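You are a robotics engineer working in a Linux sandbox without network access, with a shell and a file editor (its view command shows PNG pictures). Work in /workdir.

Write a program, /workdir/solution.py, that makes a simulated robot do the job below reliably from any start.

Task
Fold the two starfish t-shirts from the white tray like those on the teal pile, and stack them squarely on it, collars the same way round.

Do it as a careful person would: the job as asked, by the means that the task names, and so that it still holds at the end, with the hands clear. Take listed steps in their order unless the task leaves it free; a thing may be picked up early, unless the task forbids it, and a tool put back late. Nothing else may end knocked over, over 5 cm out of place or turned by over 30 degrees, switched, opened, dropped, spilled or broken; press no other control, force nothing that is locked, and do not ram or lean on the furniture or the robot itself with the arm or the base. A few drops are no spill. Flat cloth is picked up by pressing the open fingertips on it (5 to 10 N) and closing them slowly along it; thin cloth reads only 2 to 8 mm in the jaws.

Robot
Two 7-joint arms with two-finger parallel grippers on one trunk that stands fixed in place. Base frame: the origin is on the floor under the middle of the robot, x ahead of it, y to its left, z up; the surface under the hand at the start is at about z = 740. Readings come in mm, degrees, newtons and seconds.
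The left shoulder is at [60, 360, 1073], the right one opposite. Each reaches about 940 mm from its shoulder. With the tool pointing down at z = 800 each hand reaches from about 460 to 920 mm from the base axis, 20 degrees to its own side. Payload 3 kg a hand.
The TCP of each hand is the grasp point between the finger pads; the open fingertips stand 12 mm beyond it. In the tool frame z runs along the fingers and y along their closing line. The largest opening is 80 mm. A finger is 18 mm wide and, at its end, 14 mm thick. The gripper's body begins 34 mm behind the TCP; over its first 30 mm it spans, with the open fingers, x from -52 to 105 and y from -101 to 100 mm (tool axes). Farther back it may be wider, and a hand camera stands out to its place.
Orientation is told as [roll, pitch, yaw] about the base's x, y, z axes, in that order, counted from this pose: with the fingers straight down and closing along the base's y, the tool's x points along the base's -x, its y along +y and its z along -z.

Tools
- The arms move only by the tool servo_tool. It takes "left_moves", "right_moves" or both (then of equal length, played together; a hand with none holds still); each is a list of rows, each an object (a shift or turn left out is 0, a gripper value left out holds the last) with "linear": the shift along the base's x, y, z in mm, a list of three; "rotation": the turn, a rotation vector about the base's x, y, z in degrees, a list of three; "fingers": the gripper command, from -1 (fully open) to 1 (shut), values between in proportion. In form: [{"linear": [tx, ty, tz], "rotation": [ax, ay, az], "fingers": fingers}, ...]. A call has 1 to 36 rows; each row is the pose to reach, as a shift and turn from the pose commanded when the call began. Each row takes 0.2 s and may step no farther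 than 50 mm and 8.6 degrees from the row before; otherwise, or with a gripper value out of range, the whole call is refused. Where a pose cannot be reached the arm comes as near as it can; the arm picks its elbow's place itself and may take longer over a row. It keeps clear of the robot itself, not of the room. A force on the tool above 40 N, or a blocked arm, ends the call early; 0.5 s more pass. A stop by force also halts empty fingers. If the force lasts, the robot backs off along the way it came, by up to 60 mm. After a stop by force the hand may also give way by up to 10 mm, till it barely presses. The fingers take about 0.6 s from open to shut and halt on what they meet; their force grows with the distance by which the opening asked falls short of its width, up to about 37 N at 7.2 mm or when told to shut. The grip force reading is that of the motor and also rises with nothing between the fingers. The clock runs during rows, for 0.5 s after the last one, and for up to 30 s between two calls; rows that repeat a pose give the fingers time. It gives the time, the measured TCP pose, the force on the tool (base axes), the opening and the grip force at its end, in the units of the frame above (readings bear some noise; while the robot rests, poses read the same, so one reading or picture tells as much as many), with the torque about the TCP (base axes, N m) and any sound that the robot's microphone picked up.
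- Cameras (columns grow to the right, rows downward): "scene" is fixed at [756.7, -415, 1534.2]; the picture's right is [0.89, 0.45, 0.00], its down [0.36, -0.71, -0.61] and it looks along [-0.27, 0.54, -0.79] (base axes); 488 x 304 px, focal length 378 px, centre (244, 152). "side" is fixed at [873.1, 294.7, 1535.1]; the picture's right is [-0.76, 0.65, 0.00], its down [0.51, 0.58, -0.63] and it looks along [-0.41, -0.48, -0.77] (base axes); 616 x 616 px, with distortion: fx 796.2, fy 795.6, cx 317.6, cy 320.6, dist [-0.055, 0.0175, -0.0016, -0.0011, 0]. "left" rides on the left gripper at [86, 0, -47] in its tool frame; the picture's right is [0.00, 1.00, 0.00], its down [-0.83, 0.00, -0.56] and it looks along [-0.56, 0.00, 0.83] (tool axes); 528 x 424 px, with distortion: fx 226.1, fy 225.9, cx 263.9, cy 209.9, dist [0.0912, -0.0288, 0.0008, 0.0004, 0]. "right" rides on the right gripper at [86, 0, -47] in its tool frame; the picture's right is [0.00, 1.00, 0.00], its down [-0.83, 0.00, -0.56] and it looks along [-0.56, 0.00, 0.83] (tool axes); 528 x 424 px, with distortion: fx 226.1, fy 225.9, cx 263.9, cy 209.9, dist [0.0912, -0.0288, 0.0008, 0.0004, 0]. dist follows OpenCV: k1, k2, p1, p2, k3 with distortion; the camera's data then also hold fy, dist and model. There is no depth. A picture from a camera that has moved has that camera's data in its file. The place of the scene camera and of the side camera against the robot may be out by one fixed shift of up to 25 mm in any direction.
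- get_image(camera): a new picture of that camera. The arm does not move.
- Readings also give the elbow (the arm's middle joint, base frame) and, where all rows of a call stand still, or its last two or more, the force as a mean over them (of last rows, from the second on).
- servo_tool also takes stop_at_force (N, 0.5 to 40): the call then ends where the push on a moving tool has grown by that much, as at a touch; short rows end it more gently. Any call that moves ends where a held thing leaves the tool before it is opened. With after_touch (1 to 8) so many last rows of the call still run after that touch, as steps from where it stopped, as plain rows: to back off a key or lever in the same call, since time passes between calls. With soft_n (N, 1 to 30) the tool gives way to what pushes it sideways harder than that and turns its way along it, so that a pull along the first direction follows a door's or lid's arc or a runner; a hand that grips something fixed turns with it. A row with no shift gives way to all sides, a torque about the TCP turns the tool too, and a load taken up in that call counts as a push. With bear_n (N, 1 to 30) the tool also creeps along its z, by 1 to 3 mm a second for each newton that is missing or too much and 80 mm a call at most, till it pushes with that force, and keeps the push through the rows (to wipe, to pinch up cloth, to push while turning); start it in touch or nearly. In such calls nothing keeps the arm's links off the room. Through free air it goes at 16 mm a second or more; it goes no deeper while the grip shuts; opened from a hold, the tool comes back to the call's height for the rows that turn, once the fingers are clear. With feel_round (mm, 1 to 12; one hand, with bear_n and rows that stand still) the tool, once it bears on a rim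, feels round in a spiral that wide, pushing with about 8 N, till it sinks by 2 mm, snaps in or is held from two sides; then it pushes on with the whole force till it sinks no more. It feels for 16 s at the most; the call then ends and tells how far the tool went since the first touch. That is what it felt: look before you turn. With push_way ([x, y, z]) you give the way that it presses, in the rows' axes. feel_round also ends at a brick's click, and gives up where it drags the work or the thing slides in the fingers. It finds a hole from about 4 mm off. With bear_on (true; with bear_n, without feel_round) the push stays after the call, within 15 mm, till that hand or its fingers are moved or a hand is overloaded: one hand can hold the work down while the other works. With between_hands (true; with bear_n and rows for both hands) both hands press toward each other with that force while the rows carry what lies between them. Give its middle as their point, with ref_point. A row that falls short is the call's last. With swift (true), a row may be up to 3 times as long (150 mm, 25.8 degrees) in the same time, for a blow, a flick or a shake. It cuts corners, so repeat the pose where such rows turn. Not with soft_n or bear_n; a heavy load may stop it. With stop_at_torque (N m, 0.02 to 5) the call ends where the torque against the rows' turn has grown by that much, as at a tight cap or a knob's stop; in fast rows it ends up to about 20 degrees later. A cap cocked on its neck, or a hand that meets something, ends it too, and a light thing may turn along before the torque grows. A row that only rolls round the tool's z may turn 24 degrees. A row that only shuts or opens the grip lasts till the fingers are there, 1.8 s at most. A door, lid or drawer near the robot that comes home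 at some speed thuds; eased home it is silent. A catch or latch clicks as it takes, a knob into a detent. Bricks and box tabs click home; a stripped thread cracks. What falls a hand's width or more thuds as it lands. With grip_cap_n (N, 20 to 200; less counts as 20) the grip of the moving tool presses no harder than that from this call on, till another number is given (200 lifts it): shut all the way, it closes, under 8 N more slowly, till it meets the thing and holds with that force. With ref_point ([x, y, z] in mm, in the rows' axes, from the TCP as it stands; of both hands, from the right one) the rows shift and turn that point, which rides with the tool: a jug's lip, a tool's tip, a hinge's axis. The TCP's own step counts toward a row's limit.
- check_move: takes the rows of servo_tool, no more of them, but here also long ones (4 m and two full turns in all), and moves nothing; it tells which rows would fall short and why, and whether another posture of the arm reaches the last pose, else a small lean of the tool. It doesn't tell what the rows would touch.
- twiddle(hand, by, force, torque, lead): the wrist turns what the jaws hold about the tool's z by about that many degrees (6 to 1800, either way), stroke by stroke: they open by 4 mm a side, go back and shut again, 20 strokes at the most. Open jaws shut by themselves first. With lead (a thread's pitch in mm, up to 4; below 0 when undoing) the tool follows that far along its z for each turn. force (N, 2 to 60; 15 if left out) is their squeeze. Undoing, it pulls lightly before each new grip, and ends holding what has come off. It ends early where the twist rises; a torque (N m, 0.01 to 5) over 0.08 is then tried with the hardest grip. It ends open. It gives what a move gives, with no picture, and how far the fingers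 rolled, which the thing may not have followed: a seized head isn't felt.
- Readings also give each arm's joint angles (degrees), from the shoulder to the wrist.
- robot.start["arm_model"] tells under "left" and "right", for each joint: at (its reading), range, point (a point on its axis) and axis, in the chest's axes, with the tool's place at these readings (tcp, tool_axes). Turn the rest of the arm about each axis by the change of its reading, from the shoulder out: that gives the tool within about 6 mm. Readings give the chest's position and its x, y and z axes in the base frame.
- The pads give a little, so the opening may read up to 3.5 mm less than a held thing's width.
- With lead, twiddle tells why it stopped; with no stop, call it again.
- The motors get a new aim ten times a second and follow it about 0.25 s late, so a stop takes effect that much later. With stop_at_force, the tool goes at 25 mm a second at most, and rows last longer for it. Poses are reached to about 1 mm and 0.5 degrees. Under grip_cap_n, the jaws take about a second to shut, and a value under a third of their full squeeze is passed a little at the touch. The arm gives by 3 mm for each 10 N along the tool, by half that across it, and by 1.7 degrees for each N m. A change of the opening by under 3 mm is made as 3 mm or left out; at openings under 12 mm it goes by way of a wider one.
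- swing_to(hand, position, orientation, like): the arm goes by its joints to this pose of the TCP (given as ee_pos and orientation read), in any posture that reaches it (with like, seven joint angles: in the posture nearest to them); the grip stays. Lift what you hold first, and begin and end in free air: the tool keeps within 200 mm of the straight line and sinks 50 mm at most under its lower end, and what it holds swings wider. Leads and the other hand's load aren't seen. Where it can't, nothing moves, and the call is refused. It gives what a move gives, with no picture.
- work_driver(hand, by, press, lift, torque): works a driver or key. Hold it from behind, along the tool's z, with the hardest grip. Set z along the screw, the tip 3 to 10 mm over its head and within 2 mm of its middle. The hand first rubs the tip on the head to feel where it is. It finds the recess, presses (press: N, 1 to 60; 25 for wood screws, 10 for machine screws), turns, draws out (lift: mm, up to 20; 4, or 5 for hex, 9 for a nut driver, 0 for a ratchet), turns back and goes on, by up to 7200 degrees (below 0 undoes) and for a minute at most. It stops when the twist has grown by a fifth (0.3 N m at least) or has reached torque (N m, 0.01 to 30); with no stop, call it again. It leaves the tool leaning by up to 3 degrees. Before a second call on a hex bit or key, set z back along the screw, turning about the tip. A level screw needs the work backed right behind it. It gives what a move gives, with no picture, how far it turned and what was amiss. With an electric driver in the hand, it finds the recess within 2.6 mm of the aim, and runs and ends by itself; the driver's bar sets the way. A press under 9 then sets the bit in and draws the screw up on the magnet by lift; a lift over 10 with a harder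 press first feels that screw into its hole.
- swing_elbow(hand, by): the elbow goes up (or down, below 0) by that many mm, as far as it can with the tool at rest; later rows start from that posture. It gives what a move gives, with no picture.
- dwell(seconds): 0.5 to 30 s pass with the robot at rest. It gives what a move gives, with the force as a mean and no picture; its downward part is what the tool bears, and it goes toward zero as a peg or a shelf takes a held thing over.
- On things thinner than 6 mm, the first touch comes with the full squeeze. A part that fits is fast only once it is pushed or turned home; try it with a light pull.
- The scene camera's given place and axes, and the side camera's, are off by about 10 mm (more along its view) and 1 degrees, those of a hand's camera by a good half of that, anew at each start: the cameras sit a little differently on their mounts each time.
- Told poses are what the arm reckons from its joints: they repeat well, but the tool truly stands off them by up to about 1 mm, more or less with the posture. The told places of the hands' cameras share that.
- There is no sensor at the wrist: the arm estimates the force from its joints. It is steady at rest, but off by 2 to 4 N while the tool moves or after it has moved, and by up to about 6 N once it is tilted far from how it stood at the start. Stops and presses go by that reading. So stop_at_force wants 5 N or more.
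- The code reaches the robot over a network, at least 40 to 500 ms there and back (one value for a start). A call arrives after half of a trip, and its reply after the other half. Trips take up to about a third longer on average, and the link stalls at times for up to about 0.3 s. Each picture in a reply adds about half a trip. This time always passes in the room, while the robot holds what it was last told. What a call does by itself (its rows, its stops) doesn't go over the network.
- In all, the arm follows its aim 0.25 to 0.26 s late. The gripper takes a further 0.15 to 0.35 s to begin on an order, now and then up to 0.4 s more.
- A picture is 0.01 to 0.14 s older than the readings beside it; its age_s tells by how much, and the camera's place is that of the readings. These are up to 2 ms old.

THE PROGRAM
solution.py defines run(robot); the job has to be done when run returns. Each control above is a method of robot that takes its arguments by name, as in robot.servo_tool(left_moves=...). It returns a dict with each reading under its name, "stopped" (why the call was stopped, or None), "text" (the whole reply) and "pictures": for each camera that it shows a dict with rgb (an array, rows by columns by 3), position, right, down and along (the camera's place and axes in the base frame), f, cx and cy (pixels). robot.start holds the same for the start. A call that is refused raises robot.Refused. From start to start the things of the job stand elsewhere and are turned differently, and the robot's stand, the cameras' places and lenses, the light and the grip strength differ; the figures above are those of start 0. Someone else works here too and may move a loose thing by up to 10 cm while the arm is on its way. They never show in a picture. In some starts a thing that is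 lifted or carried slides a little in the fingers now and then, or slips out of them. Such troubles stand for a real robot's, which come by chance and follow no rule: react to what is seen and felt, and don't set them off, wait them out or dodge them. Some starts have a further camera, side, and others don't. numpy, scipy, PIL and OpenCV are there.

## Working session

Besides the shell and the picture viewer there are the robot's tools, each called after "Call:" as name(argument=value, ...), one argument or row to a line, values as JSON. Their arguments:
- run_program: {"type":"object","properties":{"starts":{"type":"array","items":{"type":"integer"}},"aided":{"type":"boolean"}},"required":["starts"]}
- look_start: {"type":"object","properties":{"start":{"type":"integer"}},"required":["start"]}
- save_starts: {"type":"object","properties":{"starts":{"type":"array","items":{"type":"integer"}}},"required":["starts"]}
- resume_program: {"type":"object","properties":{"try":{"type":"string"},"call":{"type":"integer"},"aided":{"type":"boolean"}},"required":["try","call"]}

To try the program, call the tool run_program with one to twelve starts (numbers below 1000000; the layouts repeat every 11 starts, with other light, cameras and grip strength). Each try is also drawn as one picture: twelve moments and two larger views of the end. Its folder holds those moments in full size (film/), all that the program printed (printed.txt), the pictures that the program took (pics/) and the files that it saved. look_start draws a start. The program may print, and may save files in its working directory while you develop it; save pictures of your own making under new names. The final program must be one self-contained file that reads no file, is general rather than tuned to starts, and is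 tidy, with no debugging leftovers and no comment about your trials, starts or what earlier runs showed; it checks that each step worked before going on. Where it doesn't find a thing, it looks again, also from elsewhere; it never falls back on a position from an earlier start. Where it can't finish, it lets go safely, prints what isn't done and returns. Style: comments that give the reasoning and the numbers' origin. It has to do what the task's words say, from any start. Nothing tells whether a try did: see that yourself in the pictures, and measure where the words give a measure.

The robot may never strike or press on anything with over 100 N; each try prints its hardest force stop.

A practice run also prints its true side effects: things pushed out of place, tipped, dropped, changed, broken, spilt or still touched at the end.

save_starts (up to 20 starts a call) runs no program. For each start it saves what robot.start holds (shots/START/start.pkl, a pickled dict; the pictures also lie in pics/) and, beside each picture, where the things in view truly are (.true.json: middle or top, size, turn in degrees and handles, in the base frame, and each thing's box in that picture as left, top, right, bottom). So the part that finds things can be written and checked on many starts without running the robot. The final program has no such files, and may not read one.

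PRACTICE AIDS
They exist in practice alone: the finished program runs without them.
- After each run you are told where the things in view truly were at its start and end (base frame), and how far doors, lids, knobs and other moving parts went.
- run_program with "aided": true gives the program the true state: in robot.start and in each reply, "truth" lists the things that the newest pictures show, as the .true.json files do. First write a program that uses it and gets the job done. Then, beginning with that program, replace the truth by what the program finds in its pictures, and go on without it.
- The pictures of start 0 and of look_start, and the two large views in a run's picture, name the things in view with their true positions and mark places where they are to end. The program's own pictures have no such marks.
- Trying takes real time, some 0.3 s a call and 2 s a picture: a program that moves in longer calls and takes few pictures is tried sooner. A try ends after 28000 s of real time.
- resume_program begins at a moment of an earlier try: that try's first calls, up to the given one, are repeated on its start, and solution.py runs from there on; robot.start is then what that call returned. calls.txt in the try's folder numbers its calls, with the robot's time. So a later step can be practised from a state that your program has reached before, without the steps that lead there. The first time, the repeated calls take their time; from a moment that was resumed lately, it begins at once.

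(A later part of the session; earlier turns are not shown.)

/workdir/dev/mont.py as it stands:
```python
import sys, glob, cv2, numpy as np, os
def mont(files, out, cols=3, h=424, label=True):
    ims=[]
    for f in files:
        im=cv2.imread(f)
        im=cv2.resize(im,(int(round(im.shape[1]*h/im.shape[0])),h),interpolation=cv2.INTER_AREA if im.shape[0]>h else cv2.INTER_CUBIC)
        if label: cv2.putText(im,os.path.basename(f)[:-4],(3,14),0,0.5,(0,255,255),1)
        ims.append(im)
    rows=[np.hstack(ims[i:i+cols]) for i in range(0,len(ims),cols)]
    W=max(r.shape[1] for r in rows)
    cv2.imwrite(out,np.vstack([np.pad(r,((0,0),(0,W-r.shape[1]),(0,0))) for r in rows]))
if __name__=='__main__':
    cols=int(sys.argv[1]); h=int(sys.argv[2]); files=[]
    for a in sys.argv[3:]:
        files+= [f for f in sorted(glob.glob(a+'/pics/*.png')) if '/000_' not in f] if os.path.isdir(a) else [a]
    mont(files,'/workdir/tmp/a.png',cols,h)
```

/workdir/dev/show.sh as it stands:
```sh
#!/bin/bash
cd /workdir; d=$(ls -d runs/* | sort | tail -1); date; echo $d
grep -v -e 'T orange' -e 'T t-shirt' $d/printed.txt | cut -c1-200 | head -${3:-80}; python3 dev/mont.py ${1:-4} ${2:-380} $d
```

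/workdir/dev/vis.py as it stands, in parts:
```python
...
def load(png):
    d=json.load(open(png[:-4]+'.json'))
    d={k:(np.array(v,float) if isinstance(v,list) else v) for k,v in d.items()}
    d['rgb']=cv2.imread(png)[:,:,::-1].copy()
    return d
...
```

Call:
resume_program(
  try="014_start5",
  call=92,
  aided=true,
)

```text
start 5: the program ran to its end; ended at 271 s after 14 calls; force stops 0; side effects: none; picture: runs/017_start5/film.png
truly, at the start (base frame, mm): orange t-shirt middle [391.0, -185.0, 780.0], its own corners (two of the hem, then the upper outer ends) [[460.0, -137.0, 751.0], [380.0, -153.0, 746.0], [299.0, -148.0, 746.0], [449.0, -246.0, 751.0]], the middle of its top edge [329.0, -248.0, 755.0], 19% lying open; blue t-shirt middle [780.0, -72.0, 770.0], its own corners (two of the hem, then the upper outer ends) [[827.0, -49.0, 742.0], [815.0, -109.0, 741.0], [794.0, -151.0, 741.0], [749.0, -42.0, 741.0]], the middle of its top edge [794.0, -129.0, 768.0], 20% lying open; blue gift tray middle [608.0, 340.0, 755.0], turned -90.0 degrees; t-shirt tray middle [469.0, -148.0, 762.0], turned -69.0 degrees
truly, at the end (base frame, mm): orange t-shirt middle [847.0, -433.0, 778.0], its own corners (two of the hem, then the upper outer ends) [[858.0, -521.0, 750.0], [882.0, -442.0, 746.0], [925.0, -367.0, 747.0], [766.0, -458.0, 750.0]], the middle of its top edge [822.0, -351.0, 755.0], 19% lying open; blue t-shirt middle [456.0, -833.0, 793.0], its own corners (two of the hem, then the upper outer ends) [[537.0, -806.0, 790.0], [538.0, -865.0, 789.0], [471.0, -776.0, 796.0], [492.0, -879.0, 790.0]], the middle of its top edge [551.0, -842.0, 786.0], 27% lying open; folded teal t-shirt middle [456.0, -842.0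, 770.0], turned -94.0 degrees; folded teal t-shirt middle [458.0, -840.0, 750.0], turned -95.0 degrees; blue gift tray middle [608.0, 340.0, 755.0], turned -90.0 degrees
62.0]}
   T {'name': 'folded teal t-shirt', 'centre': [456.0, -842.0, 770.0], 'size': [180.0, 199.0, 20.0], 'yaw': -94.0, 'tilt': 0, 'foot_top_z': [760.0, 781.0]}
   T blue t-shirt [651.0, -716.0, 752.0] [[588.0, -660.0, 749.0], [646.0, -628.0, 749.0], [601.0, -724.0, 753.0], [675.0, -663.0, 749.0]] [606.0, -625.0, 746.0] 0.27 777.0
   T {'name': 'folded teal t-shirt', 'centre': [458.0, -840.0, 750.0], 'size': [180.0, 199.0, 20.0], 'yaw': -95.0, 'tilt': 0, 'foot_top_z': [737.0, 762.0]}
   T {'name': 'folded teal t-shirt', 'centre': [456.0, -842.0, 770.0], 'size': [180.0, 199.0, 20.0], 'yaw': -94.0, 'tilt': 0, 'foot_top_z': [760.0, 781.0]}
climb      n=19 t=262.2 dt=5.6 real=57 | r [371.9, -836.2, 804.1] err=1 F=[-1.4, 1.1, -0.1] gap=3.6 
   T blue t-shirt [455.0, -833.0, 793.0] [[537.0, -806.0, 790.0], [538.0, -865.0, 789.0], [470.0, -777.0, 797.0], [491.0, -879.0, 790.0]] [551.0, -842.0, 785.0] 0.27 816.0
   T {'name': 'folded teal t-shirt', 'centre': [456.0, -842.0, 770.0], 'size': [180.0, 199.0, 20.0], 'yaw': -94.0, 'tilt': 0, 'foot_top_z': [760.0, 781.0]}
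   T {'name': 'folded teal t-shirt', 'centre': [458.0, -840.0, 750.0], 'size': [180.0, 199.0, 20.0], 'yaw': -95.0, 'tilt': 0, 'foot_top_z': [737.0, 762.0]}
let go     n=3 t=264.2 dt=2.0 real=17 | r [342.1, -834.0, 862.2] err=2 F=[-0.4, 2.8, -1.5] gap=44.6 
look       n=13 t=267.6 dt=3.4 real=4 | r [518.7, -841.6, 995.9] err=2 F=[-1.9, 1.9, 0.0] gap=79.6 
   T blue t-shirt [456.0, -833.0, 793.0] [[537.0, -806.0, 790.0], [538.0, -865.0, 789.0], [471.0, -776.0, 796.0], [492.0, -879.0, 790.0]] [551.0, -842.0, 786.0] 0.27 816.0
   T {'name': 'folded teal t-shirt', 'centre': [456.0, -842.0, 770.0], 'size': [180.0, 199.0, 20.0], 'yaw': -94.0, 'tilt': 0, 'foot_top_z': [760.0, 781.0]}
   T {'name': 'folded teal t-shirt', 'centre': [458.0, -840.0, 750.0], 'size': [180.0, 199.0, 20.0], 'yaw': -95.0, 'tilt': 0, 'foot_top_z': [737.0, 762.0]}
look       n=12 t=271.0 dt=3.4 real=4 | r [457.4, -734.2, 868.3] err=1 F=[0.1, 2.9, 1.7] gap=79.6 
   T blue t-shirt [456.0, -833.0, 793.0] [[537.0, -806.0, 790.0], [538.0, -865.0, 789.0], [471.0, -776.0, 796.0], [492.0, -879.0, 790.0]] [551.0, -842.0, 786.0] 0.27 816.0
   T {'name': 'folded teal t-shirt', 'centre': [456.0, -842.0, 770.0], 'size': [180.0, 199.0, 20.0], 'yaw': -94.0, 'tilt': 0, 'foot_top_z': [760.0, 781.0]}
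   T {'name': 'folded teal t-shirt', 'centre': [458.0, -840.0, 750.0], 'size': [180.0, 199.0, 20.0], 'yaw': -95.0, 'tilt': 0, 'foot_top_z': [737.0, 762.0]}
```

```bash
cd /workdir; bash dev/show.sh 3 500 0
```

```text
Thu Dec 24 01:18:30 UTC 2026
runs/017_start5
```

View /workdir/tmp/a.png

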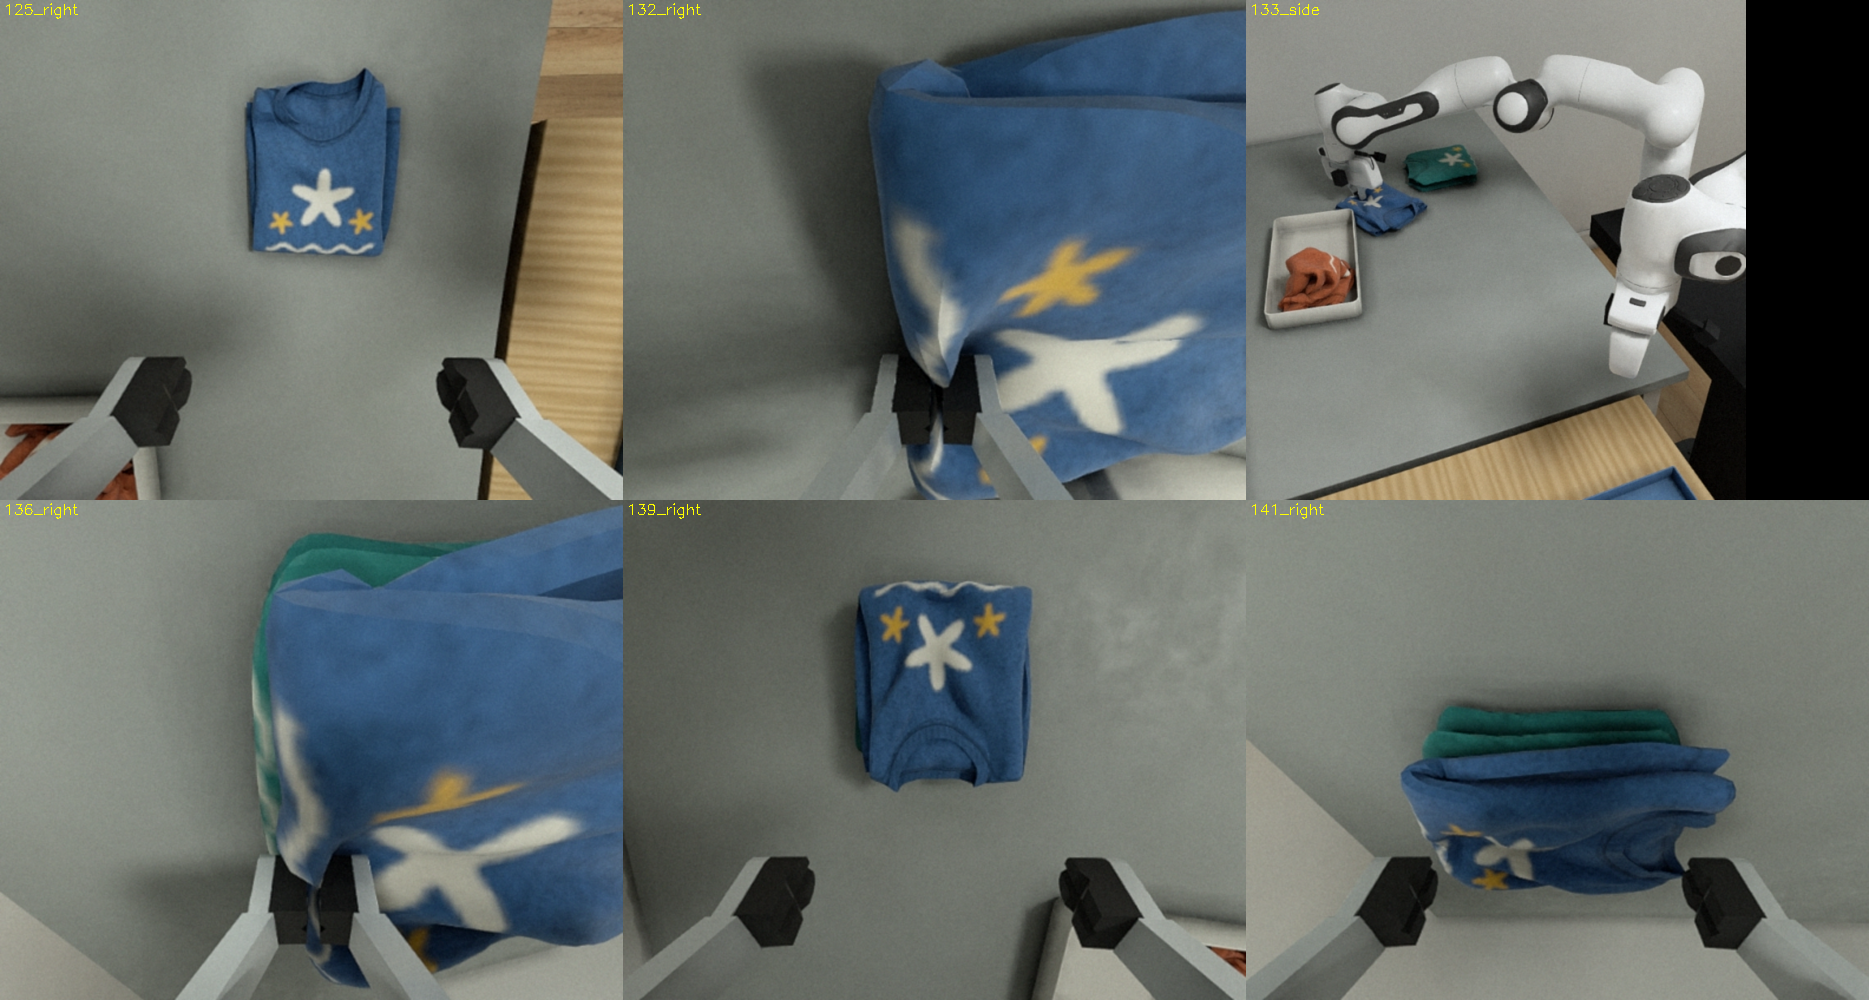

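```bash
cd /workdir; grep -v "T {" runs/017_start5/printed.txt | cut -c1-260
```

```text
tray       n=30 t=242.1 dt=6.9 real=22 | r [803.3, -658.1, 772.0] err=130 F=[-2.1, 2.6, 0.4] gap=2.9 
     >> ['right hand out of reach, approached as far as the arm can: row 23 (row 23: the arm is stretched; short by 5.0 mm and 0.0 degrees)']
pre        n=23 t=247.5 dt=5.4 real=30 | r [497.8, -193.0, 881.4] err=1 F=[1.0, 0.4, -0.4] gap=44.3 
down       n=3 t=248.8 dt=1.3 real=5 | r [497.2, -191.9, 768.3] err=1 F=[-0.3, 0.7, 1.4] gap=44.3 
close      n=7 t=251.8 dt=3.0 real=30 | r [494.8, -192.4, 757.1] err=11 F=[-1.8, -0.2, 6.5] gap=3.6 
drag       n=32 t=256.6 dt=4.8 real=57 | r [691.8, -784.3, 762.1] err=125 F=[-1.2, 1.0, 1.6] gap=3.6 
     >> ['right hand out of reach, approached as far as the arm can: row 18 (row 18: the arm is stretched; short by 13.0 mm and 0.0 degrees)']
   T blue t-shirt [651.0, -716.0, 752.0] [[588.0, -660.0, 749.0], [646.0, -628.0, 749.0], [601.0, -724.0, 753.0], [675.0, -663.0, 749.0]] [606.0, -625.0, 746.0] 0.27 778.0
   T blue t-shirt [651.0, -716.0, 752.0] [[588.0, -660.0, 749.0], [646.0, -628.0, 749.0], [601.0, -724.0, 753.0], [675.0, -663.0, 749.0]] [606.0, -625.0, 746.0] 0.27 777.0
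climb      n=19 t=262.2 dt=5.6 real=57 | r [371.9, -836.2, 804.1] err=1 F=[-1.4, 1.1, -0.1] gap=3.6 
   T blue t-shirt [455.0, -833.0, 793.0] [[537.0, -806.0, 790.0], [538.0, -865.0, 789.0], [470.0, -777.0, 797.0], [491.0, -879.0, 790.0]] [551.0, -842.0, 785.0] 0.27 816.0
let go     n=3 t=264.2 dt=2.0 real=17 | r [342.1, -834.0, 862.2] err=2 F=[-0.4, 2.8, -1.5] gap=44.6 
look       n=13 t=267.6 dt=3.4 real=4 | r [518.7, -841.6, 995.9] err=2 F=[-1.9, 1.9, 0.0] gap=79.6 
   T blue t-shirt [456.0, -833.0, 793.0] [[537.0, -806.0, 790.0], [538.0, -865.0, 789.0], [471.0, -776.0, 796.0], [492.0, -879.0, 790.0]] [551.0, -842.0, 786.0] 0.27 816.0
look       n=12 t=271.0 dt=3.4 real=4 | r [457.4, -734.2, 868.3] err=1 F=[0.1, 2.9, 1.7] gap=79.6 
   T blue t-shirt [456.0, -833.0, 793.0] [[537.0, -806.0, 790.0], [538.0, -865.0, 789.0], [471.0, -776.0, 796.0], [492.0, -879.0, 790.0]] [551.0, -842.0, 786.0] 0.27 816.0
```

```bash
cd /workdir; ls runs/005_start0/pics; cat runs/005_start0/solution.py | tail -20; python3 - <<'E'
import glob,sys,json,re
sys.path.insert(0,'dev')
from mont import mont
for k in range(11):
    t=open(f'runs/005_start{k}/printed.txt').read()
    print(k, [l[:170] for l in t.split('\n') if 'teal' in l][:1])
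fs=[]
for k in (0,1,2,4,6,8): fs+=[x for x in sorted(glob.glob(f'runs/005_start{k}/pics/*right.png')) if '/000_' not in x][:2]
mont(fs,'tmp/a.png',4,380)
E
grep -h "^blue" runs/006_*/printed.txt | cut -c1-140 | awk 'NR%2==0'; grep -h "^close" runs/006_start[05]/printed.txt runs/00[789]*/printed.txt | cut -c1-200
```

```text
000_left.json
000_left.png
000_right.json
000_right.png
000_scene.json
000_scene.png
000_side.json
000_side.png
002_right.json
002_right.png
005_right.json
005_right.png
    def grip(s, h, f, n=1, **kw):
        t=time.time()
        rep = s.r.servo_tool(**{h+'_moves': [dict(fingers=f)]*n}, **kw)
        print('grip', h, f, round(time.time()-t,1), 's real; t', rep['time_s'], 'gap', rep[h+'_finger_gap'], rep[h+'_finger_force'], rep[h+'_ee_pos'], rep[h+'_wrist_force'], rep['stopped'])
        return s.sync(rep)
    def pic(s, c):
        rep = s.r.get_image(camera=c)
        for o in rep.get('truth') or []:
            if 'own_corners' in o: print('   ', o['name'], o['centre'], o['own_corners'], o['neck'], o['lies_open'], o['top_z'])
        return rep['pictures'][c]
def run(robot):
    import os
    print('T0', time.time(), os.cpu_count())
    A = Arms(robot)
    A.go('right', [560,-650,1250], rot_of([0,34,0]))
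    rep = robot.get_image(camera='right')
    print([ (o['name'],o['centre'],o.get('yaw'),o.get('size')) for o in rep['truth'] if 'teal' in o['name']])
    A.go('right', [560,-150,1250], rot_of([0,34,0])) if A.p['left'][1]>160 else A.go('right', [560,-230,1250], rot_of([0,34,0]))
    rep = robot.get_image(camera='right')
    print('T1', time.time())
0 []
1 []
2 []
3 []
4 []
5 []
6 []
7 []
8 []
9 []
10 []
blue       n=8 t=20.8 dt=7.6 real=76 | r [790.6, -103.3, 811.8] err=2 F=[-1.1, 0.1, -0.1] gap=4.0 
blue       n=8 t=17.7 dt=4.9 real=62 | r [793.9, -133.2, 812.2] err=1 F=[0.3, -0.9, -1.4] gap=4.8 
blue       n=8 t=20.3 dt=4.0 real=46 | r [812.1, -184.4, 811.9] err=0 F=[0.1, 2.1, 0.0] gap=5.4 
blue       n=8 t=19.8 dt=3.8 real=43 | r [776.2, 48.7, 811.6] err=1 F=[-0.1, -1.1, 0.3] gap=5.6 
blue       n=8 t=21.7 dt=7.5 real=91 | r [764.2, -72.4, 811.9] err=1 F=[-1.4, 2.7, 1.8] gap=6.6 
blue       n=8 t=21.3 dt=5.0 real=55 | r [771.2, 53.6, 812.5] err=1 F=[-1.4, 0.3, 1.3] gap=5.9 
close      n=11 t=37.0 dt=4.7 real=73 | l [522.8, -238.2, 761.0] err=3 F=[0.4, -2.1, 7.2] gap=4.3 
close      n=11 t=54.4 dt=4.5 real=41 | r [469.2, -135.9, 755.2] err=7 F=[-1.0, 0.5, 6.7] gap=2.6 
close      n=11 t=80.6 dt=3.2 real=4 | l [483.6, -97.3, 881.8] err=19 F=[-0.3, -0.8, 0.0] gap=0.0 | r [581.3, -258.6, 851.3] err=20 F=[0.1, 0.7, -0.2] gap=0.0 
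close      n=8 t=42.8 dt=8.2 real=136 | l [524.1, -252.6, 760.0] err=2 F=[-2.0, -2.1, 10.9] gap=7.3 
close      n=8 t=65.5 dt=7.7 real=70 | r [468.6, -147.8, 755.1] err=1 F=[-3.2, 3.1, 10.5] gap=8.6 
close      n=8 t=89.8 dt=2.6 real=2 | l [471.9, -112.3, 906.3] err=0 F=[-0.5, 0.1, -0.2] gap=0.0 | r [565.4, -281.2, 870.8] err=1 F=[-1.4, 2.2, -1.3] gap=0.0 
close      n=4 t=89.7 dt=3.0 real=40 | l [622.7, -0.3, 755.0] err=7 F=[-1.4, 0.8, 6.6] gap=2.8 | r [492.2, -251.9, 755.3] err=7 F=[-1.1, -0.7, 8.7] gap=2.2 
close      n=4 t=118.1 dt=2.3 real=23 | l [455.8, 1.0, 754.5] err=8 F=[-1.3, -0.6, 6.8] gap=1.9 | r [710.3, -50.8, 754.6] err=7 F=[-0.7, 0.5, 6.3] gap=3.7 
close      n=4 t=147.7 dt=2.6 real=20 | l [395.4, -7.3, 754.2] err=7 F=[-1.2, -2.1, 6.6] gap=2.8 | r [652.5, -20.7, 754.9] err=7 F=[-2.1, 2.8, 6.1] gap=2.3 
close      n=4 t=157.8 dt=2.6 real=16 | l [311.6, -273.1, 753.9] err=10 F=[-0.7, 2.7, 6.9] gap=0.0 | r [531.6, -407.5, 752.5] err=10 F=[-3.8, 1.2, 6.2] gap=0.0 
close      n=4 t=176.9 dt=2.3 real=9 | l [310.7, -176.4, 755.0] err=7 F=[0.3, 1.3, 7.3] gap=2.2 
close      n=4 t=196.0 dt=2.2 real=8 | r [517.2, -250.2, 771.5] err=6 F=[-1.8, 1.0, 0.1] gap=0.0 
close      n=5 t=145.9 dt=2.2 real=20 | l [688.5, -115.3, 755.0] err=5 F=[-1.7, 0.5, 6.8] gap=2.5 | r [612.3, -355.7, 755.0] err=5 F=[-0.4, 2.8, 5.9] gap=2.2 
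close      n=5 t=175.7 dt=6.6 real=48 | l [341.1, -51.5, 755.4] err=5 F=[-2.9, -0.5, 6.3] gap=2.6 | r [618.1, 24.4, 755.7] err=5 F=[0.6, 0.3, 6.7] gap=4.3 
close      n=5 t=201.9 dt=6.5 real=36 | l [333.8, -308.9, 756.3] err=4 F=[-0.8, 0.0, 6.7] gap=2.6 | r [600.4, -387.7, 755.7] err=4 F=[-1.9, 3.7, 7.5] gap=2.8 
close      n=7 t=223.2 dt=2.9 real=17 | l [329.4, -128.6, 767.2] err=20 F=[-1.0, 0.0, 2.4] gap=0.0 | r [325.1, -255.1, 758.1] err=6 F=[-1.3, -0.1, 6.0] gap=2.5 
close      n=10 t=241.5 dt=3.9 real=30 | r [502.4, -219.3, 761.7] err=10 F=[-2.5, 0.8, 7.1] gap=3.7 
```

View /workdir/tmp/a.png

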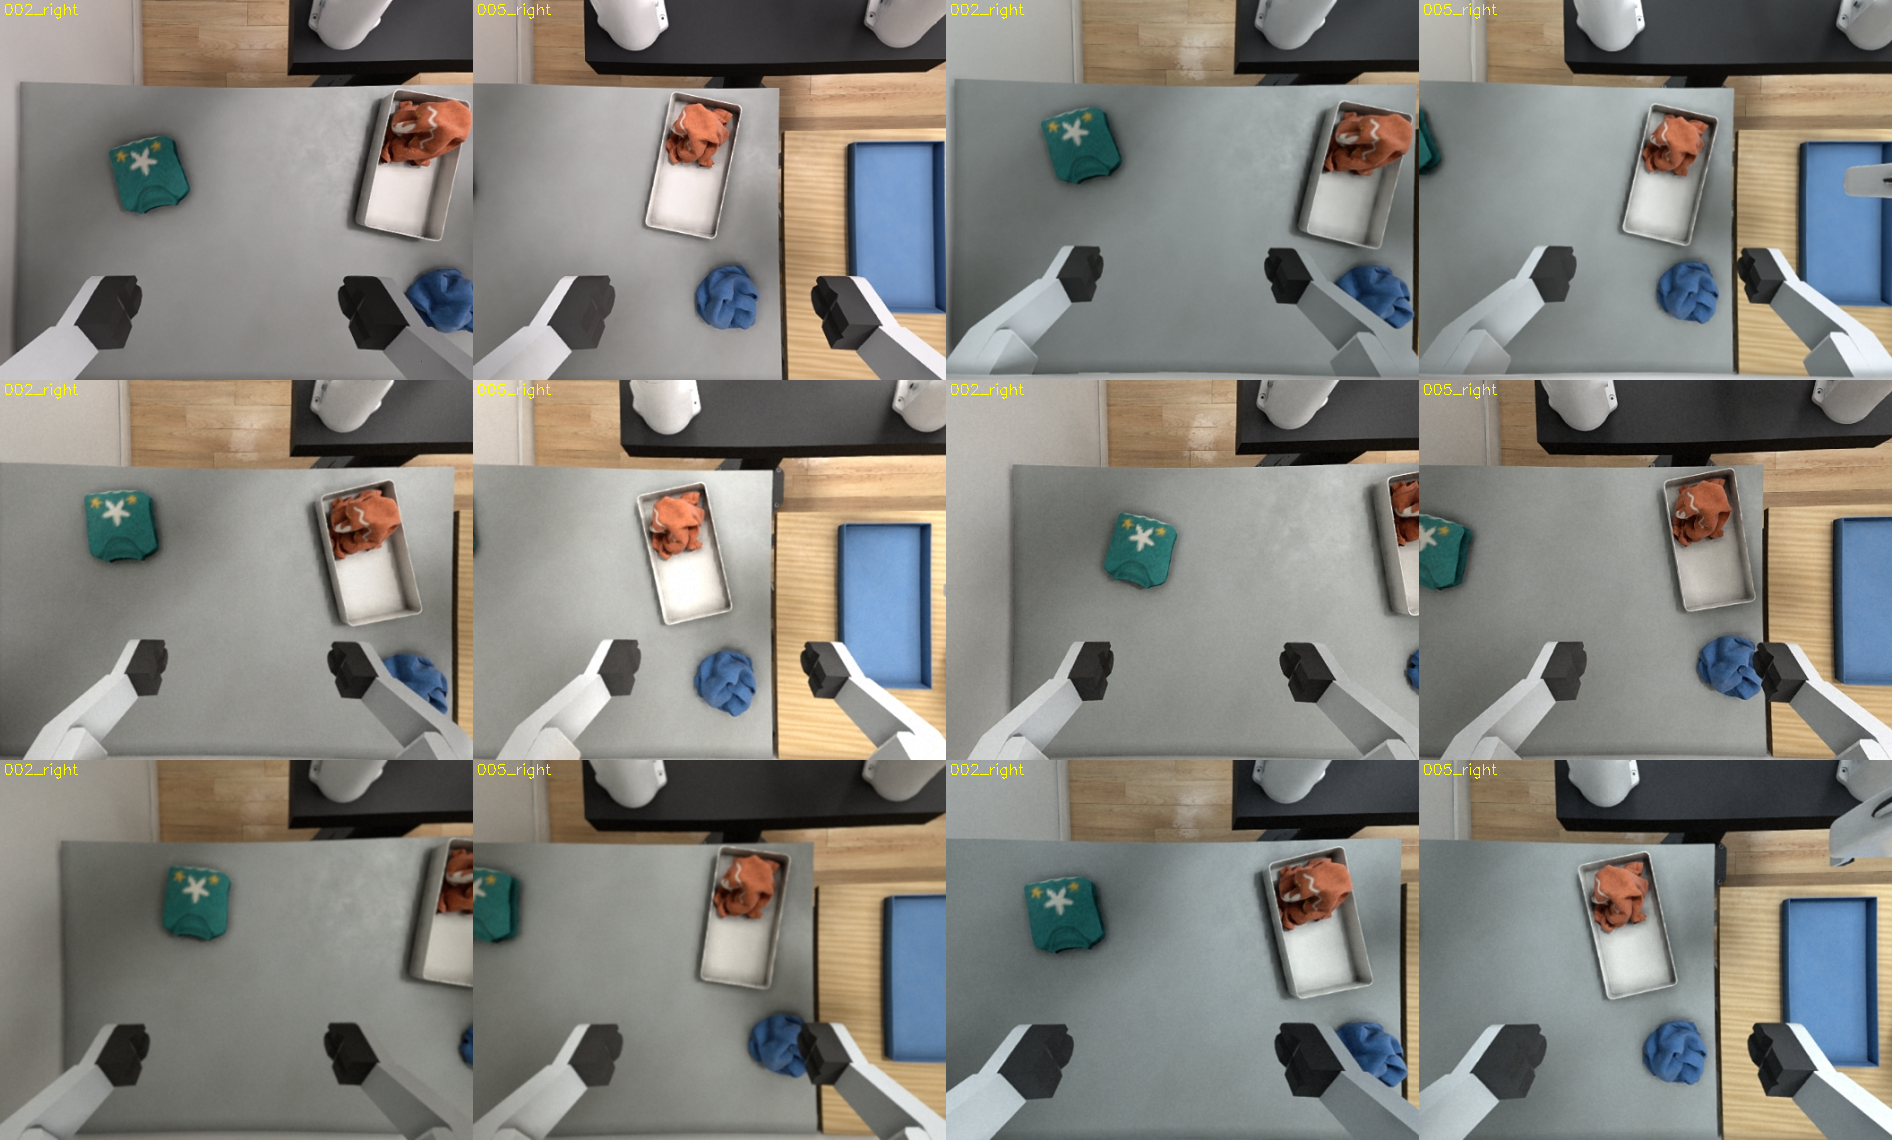

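```bash
cd /workdir; grep -h -o "check:.*" runs/*/printed.txt | sort | uniq -c | cut -c1-330 | head; grep -h ">>" runs/*/printed.txt | cut -c1-260 | sort | uniq | head -20; grep -h -o "gap=[0-9.]* [a-zA-Z].*" runs/*/printed.txt | cut -d' ' -f2- | cut -c1-120 | sort | uniq -c | head; python3 - <<'E'
import pickle, numpy as np
for k in range(0,20,1):
    s=pickle.load(open(f'shots/{k}/start.pkl','rb'))
    m=s['arm_model']
    if k==0: print(s.keys()); print(m['right'].keys() if isinstance(m['right'],dict) else m['right'])
    print(k, s['chest position'], s['left_ee_pos'], s['right_ee_pos'], s['left_orientation'], s['right_orientation'], s['pictures']['right']['f'], s['pictures']['right']['rgb'].shape, list(s['pictures']))
E
for k in 0 1 2 3 4 5 6 7 8 9 10; do head -3 runs/005_start$k/printed.txt | cut -c1-200 | tail -1; done
```

```text
      2 check: every row is in reach
      1 check: left hand would fall short: row 3 (row 3: the arm would meet the other arm; short by 14.0 mm and 0.0 degrees; another posture of the arm reaches the last pose)
      1 check: left hand would fall short: row 3 (row 3: the arm would meet the other arm; short by 26.0 mm and 0.0 degrees; another posture of the arm reaches the last pose)
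     >> ["left hand out of reach, approached as far as the arm can: row 1 (row 1: the arm would meet the robot's body; short by 0.0 mm and 0.0 degrees)"]
     >> ["stopped in row 2 (right hand): the force on the tool changed by as much as was asked; the commanded pose now lies on the row's line, as far along as the tool got"]
     >> ["stopped in row 5 (right hand): the force on the tool changed by as much as was asked; the commanded pose now lies on the row's line, as far along as the tool got"]
     >> ["stopped in row 6 (left hand): the force on the tool changed by as much as was asked; the commanded pose now lies on the row's line, as far along as the tool got"]
     >> ["stopped in row 7 (left hand): the force on the tool changed by as much as was asked; the commanded pose now lies on the row's line, as far along as the tool got"]
     >> ['hardest press of base, trunk or arm so far: 79 N', 'stops so far: 5, the hardest at 50 N']
     >> ['left hand out of reach, approached as far as the arm can: row 1 (row 1: joint 5 at its end (1 is at the shoulder); short by 37.0 mm and 4.0 degrees)']
     >> ['left hand out of reach, approached as far as the arm can: row 1 (row 1: joint 5, 7 at its end (1 is at the shoulder); short by 23.0 mm and 6.0 degrees)']
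     >> ['left hand out of reach, approached as far as the arm can: row 1 (row 1: the arm is stretched; short by 0.0 mm and 0.0 degrees)']
     >> ['left hand out of reach, approached as far as the arm can: row 1 (row 1: the arm is stretched; short by 38.0 mm and 4.0 degrees)']
     >> ['left hand out of reach, approached as far as the arm can: row 1 (row 1: the arm would meet the other arm; short by 24.0 mm and 3.0 degrees)', 'stops so far: 2, the hardest at 61 N']
     >> ['left hand out of reach, approached as far as the arm can: row 1 (row 1: the arm would meet the other arm; short by 33.0 mm and 3.0 degrees)']
     >> ['left hand out of reach, approached as far as the arm can: row 1 (row 1: the arm would meet the other arm; short by 40.0 mm and 7.0 degrees)']
     >> ['left hand out of reach, approached as far as the arm can: row 1 (row 1: the arm would meet the other arm; short by 43.0 mm and 5.0 degrees)']
     >> ['left hand out of reach, approached as far as the arm can: row 13 (row 13: the arm is stretched; short by 22.0 mm and 2.0 degrees)']
     >> ['left hand out of reach, approached as far as the arm can: row 2 (row 2: joint 5, 7 at its end (1 is at the shoulder); short by 11.0 mm and 1.0 degrees)']
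     >> ['left hand out of reach, approached as far as the arm can: row 20 (row 20: joint 2 at its end (1 is at the shoulder); short by 3.0 mm and 4.0 degrees)', 'stops so far: 1, the hardest at 60 N', 'stopped in row 20 (left hand): the force on the tool pass
     >> ['left hand out of reach, approached as far as the arm can: row 3 (row 3: joint 5, 7 at its end (1 is at the shoulder); short by 12.0 mm and 1.0 degrees)']
     >> ['left hand out of reach, approached as far as the arm can: row 3 (row 3: the arm would meet the other arm; short by 23.0 mm and 0.0 degrees)']
     >> ['left hand out of reach, approached as far as the arm can: row 3 (row 3: the arm would meet the other arm; short by 72.0 mm and 17.0 degrees)']
      2 stopped in row 2 (right hand): the force on the tool changed by as much as was asked; the commanded pose now lies on the
      1 stopped in row 2 (right hand): the force on the tool passed its limit at 40 N (the readings are from after the stop) (ha
      1 stopped in row 2 (right hand): the force on the tool passed its limit at 40 N (the readings are from after the stop); th
      1 stopped in row 20 (left hand): the force on the tool passed its limit at 60 N (the readings are from after the stop); th
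      1 stopped in row 3 (left hand): the force on the tool passed its limit at 40 N (the readings are from after the stop) (han
      1 stopped in row 4 (left hand): the arm was blocked (hand on the other arm); the commanded pose is now the measured one
      1 stopped in row 4 (left hand): the force on the tool passed its limit at 61 N (the readings are from after the stop); the
      1 stopped in row 5 (left hand): the held thing left the tool; the commanded pose is now the measured one
      1 stopped in row 5 (right hand): the force on the tool changed by as much as was asked; the commanded pose now lies on the
      1 stopped in row 6 (left hand): the force on the tool changed by as much as was asked; the commanded pose now lies on the 
dict_keys(['stopped', 'text', 'time_s', 'left_ee_pos', 'left_orientation', 'left_wrist_force', 'left_ft_torque', 'left_finger_gap', 'left_finger_force', 'left_joint angles', 'left_elbow', 'right_ee_pos', 'right_orientation', 'right_wrist_force', 'right_ft_torque', 'right_finger_gap', 'right_finger_force', 'right_joint angles', 'right_elbow', 'chest position', 'chest axes', 'pictures', 'arm_model'])
dict_keys(['at', 'range', 'point', 'axis', 'slides', 'tcp', 'tool_axes'])
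0 [0.2, 0.0, 1072.9] [546.2, 206.3, 1097.8] [490.7, -247.5, 1068.6] [0.0, 0.0, 0.1] [0.0, 0.0, 0.0] 226.1 (424, 528, 3) ['scene', 'right', 'left', 'side']
1 [0.1, 0.2, 1073.0] [509.3, 104.8, 1035.9] [441.5, -291.5, 1026.6] [0.0, 0.0, 0.1] [0.0, 0.0, 0.1] 226.1 (424, 528, 3) ['scene', 'right', 'left', 'side']
2 [-0.2, 0.2, 1073.0] [538.0, 100.7, 1091.1] [521.1, -440.8, 1050.3] [0.0, 0.0, 0.1] [0.0, 0.1, 0.0] 226.1 (424, 528, 3) ['scene', 'right', 'left', 'side']
3 [0.0, -0.1, 1072.9] [509.9, 101.8, 1049.2] [524.6, -367.9, 1037.1] [-0.1, -0.1, 0.1] [0.0, 0.0, 0.1] 226.1 (424, 528, 3) ['scene', 'right', 'left', 'side']
4 [0.1, 0.2, 1073.0] [477.0, 271.3, 1047.0] [577.6, -229.9, 1024.4] [0.0, 0.0, 0.1] [0.0, 0.0, 0.1] 226.1 (424, 528, 3) ['scene', 'right', 'left', 'side']
5 [0.1, -0.0, 1072.9] [493.7, 210.3, 1019.1] [595.6, -346.9, 1120.5] [0.0, 0.0, 0.0] [0.0, 0.0, 0.1] 226.1 (424, 528, 3) ['scene', 'right', 'left', 'side']
6 [-0.0, -0.1, 1073.0] [586.0, 266.6, 1011.9] [534.6, -148.4, 1104.7] [0.0, 0.0, 0.0] [0.0, 0.0, 0.1] 226.1 (424, 528, 3) ['scene', 'right', 'left', 'side']
7 [0.1, 0.0, 1073.0] [561.4, 172.7, 1078.6] [523.2, -298.2, 1040.9] [0.0, 0.0, 0.0] [0.0, 0.0, 0.0] 226.1 (424, 528, 3) ['scene', 'right', 'left', 'side']
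8 [0.0, -0.1, 1073.1] [406.5, 58.2, 1054.3] [544.4, -362.2, 1045.0] [0.0, 0.0, 0.0] [0.0, 0.1, 0.1] 226.1 (424, 528, 3) ['scene', 'right', 'left', 'side']
9 [-0.1, 0.1, 1073.1] [484.8, 235.3, 1093.4] [625.6, -248.5, 1014.2] [0.0, 0.0, 0.1] [0.0, 0.0, 0.0] 226.1 (424, 528, 3) ['scene', 'right', 'left', 'side']
10 [-0.0, -0.1, 1072.8] [508.1, 148.9, 1089.4] [562.1, -339.1, 1055.0] [0.0, 0.0, 0.1] [-0.1, 0.0, 0.1] 226.1 (424, 528, 3) ['scene', 'right', 'left', 'side']
11 [-0.0, 0.1, 1073.0] [656.5, 191.0, 1117.6] [546.7, -283.7, 1047.1] [0.0, 0.0, 0.0] [0.0, 0.0, -0.1] 226.1 (424, 528, 3) ['scene', 'right', 'left', 'side']
12 [0.1, -0.0, 1072.9] [659.6, 120.4, 1061.1] [499.8, -354.3, 1059.3] [0.0, 0.0, 0.1] [0.0, 0.0, 0.0] 226.1 (424, 528, 3) ['scene', 'right', 'left', 'side']
13 [-0.1, -0.0, 1073.0] [529.1, 130.4, 1049.5] [433.3, -338.4, 1085.5] [0.0, 0.0, 0.0] [0.0, 0.0, 0.1] 226.1 (424, 528, 3) ['scene', 'right', 'left', 'side']
14 [-0.0, -0.1, 1072.9] [579.5, 126.3, 1052.3] [540.4, -390.4, 1044.8] [0.0, 0.0, 0.0] [0.0, -0.1, 0.0] 226.1 (424, 528, 3) ['scene', 'right', 'left', 'side']
15 [0.1, 0.2, 1073.1] [551.7, 318.0, 1097.1] [575.6, -246.9, 1108.0] [0.0, -0.1, 0.0] [0.0, 0.0, 0.1] 226.1 (424, 528, 3) ['scene', 'right', 'left', 'side']
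16 [-0.1, -0.0, 1073.0] [661.9, 172.3, 1070.3] [568.7, -270.3, 1059.6] [0.0, 0.0, 0.0] [0.0, 0.1, -0.1] 226.1 (424, 528, 3) ['scene', 'right', 'left', 'side']
17 [0.1, 0.0, 1072.9] [466.7, 256.3, 1018.1] [512.7, -181.1, 1020.8] [0.0, 0.0, 0.0] [0.0, 0.0, 0.0] 226.1 (424, 528, 3) ['scene', 'right', 'left', 'side']
18 [-0.1, 0.2, 1073.0] [586.9, 210.4, 1013.5] [590.7, -316.9, 1022.2] [0.0, 0.0, 0.1] [0.0, 0.0, 0.1] 226.1 (424, 528, 3) ['scene', 'right', 'left', 'side']
19 [-0.2, 0.1, 1073.1] [629.9, 151.5, 1117.4] [455.3, -316.3, 1069.8] [0.0, 0.0, 0.0] [0.0, 0.0, 0.1] 226.1 (424, 528, 3) ['scene', 'right', 'left', 'side']
[]
[]
[]
[]
[]
[]
[]
[]
[]
[]
[]
```

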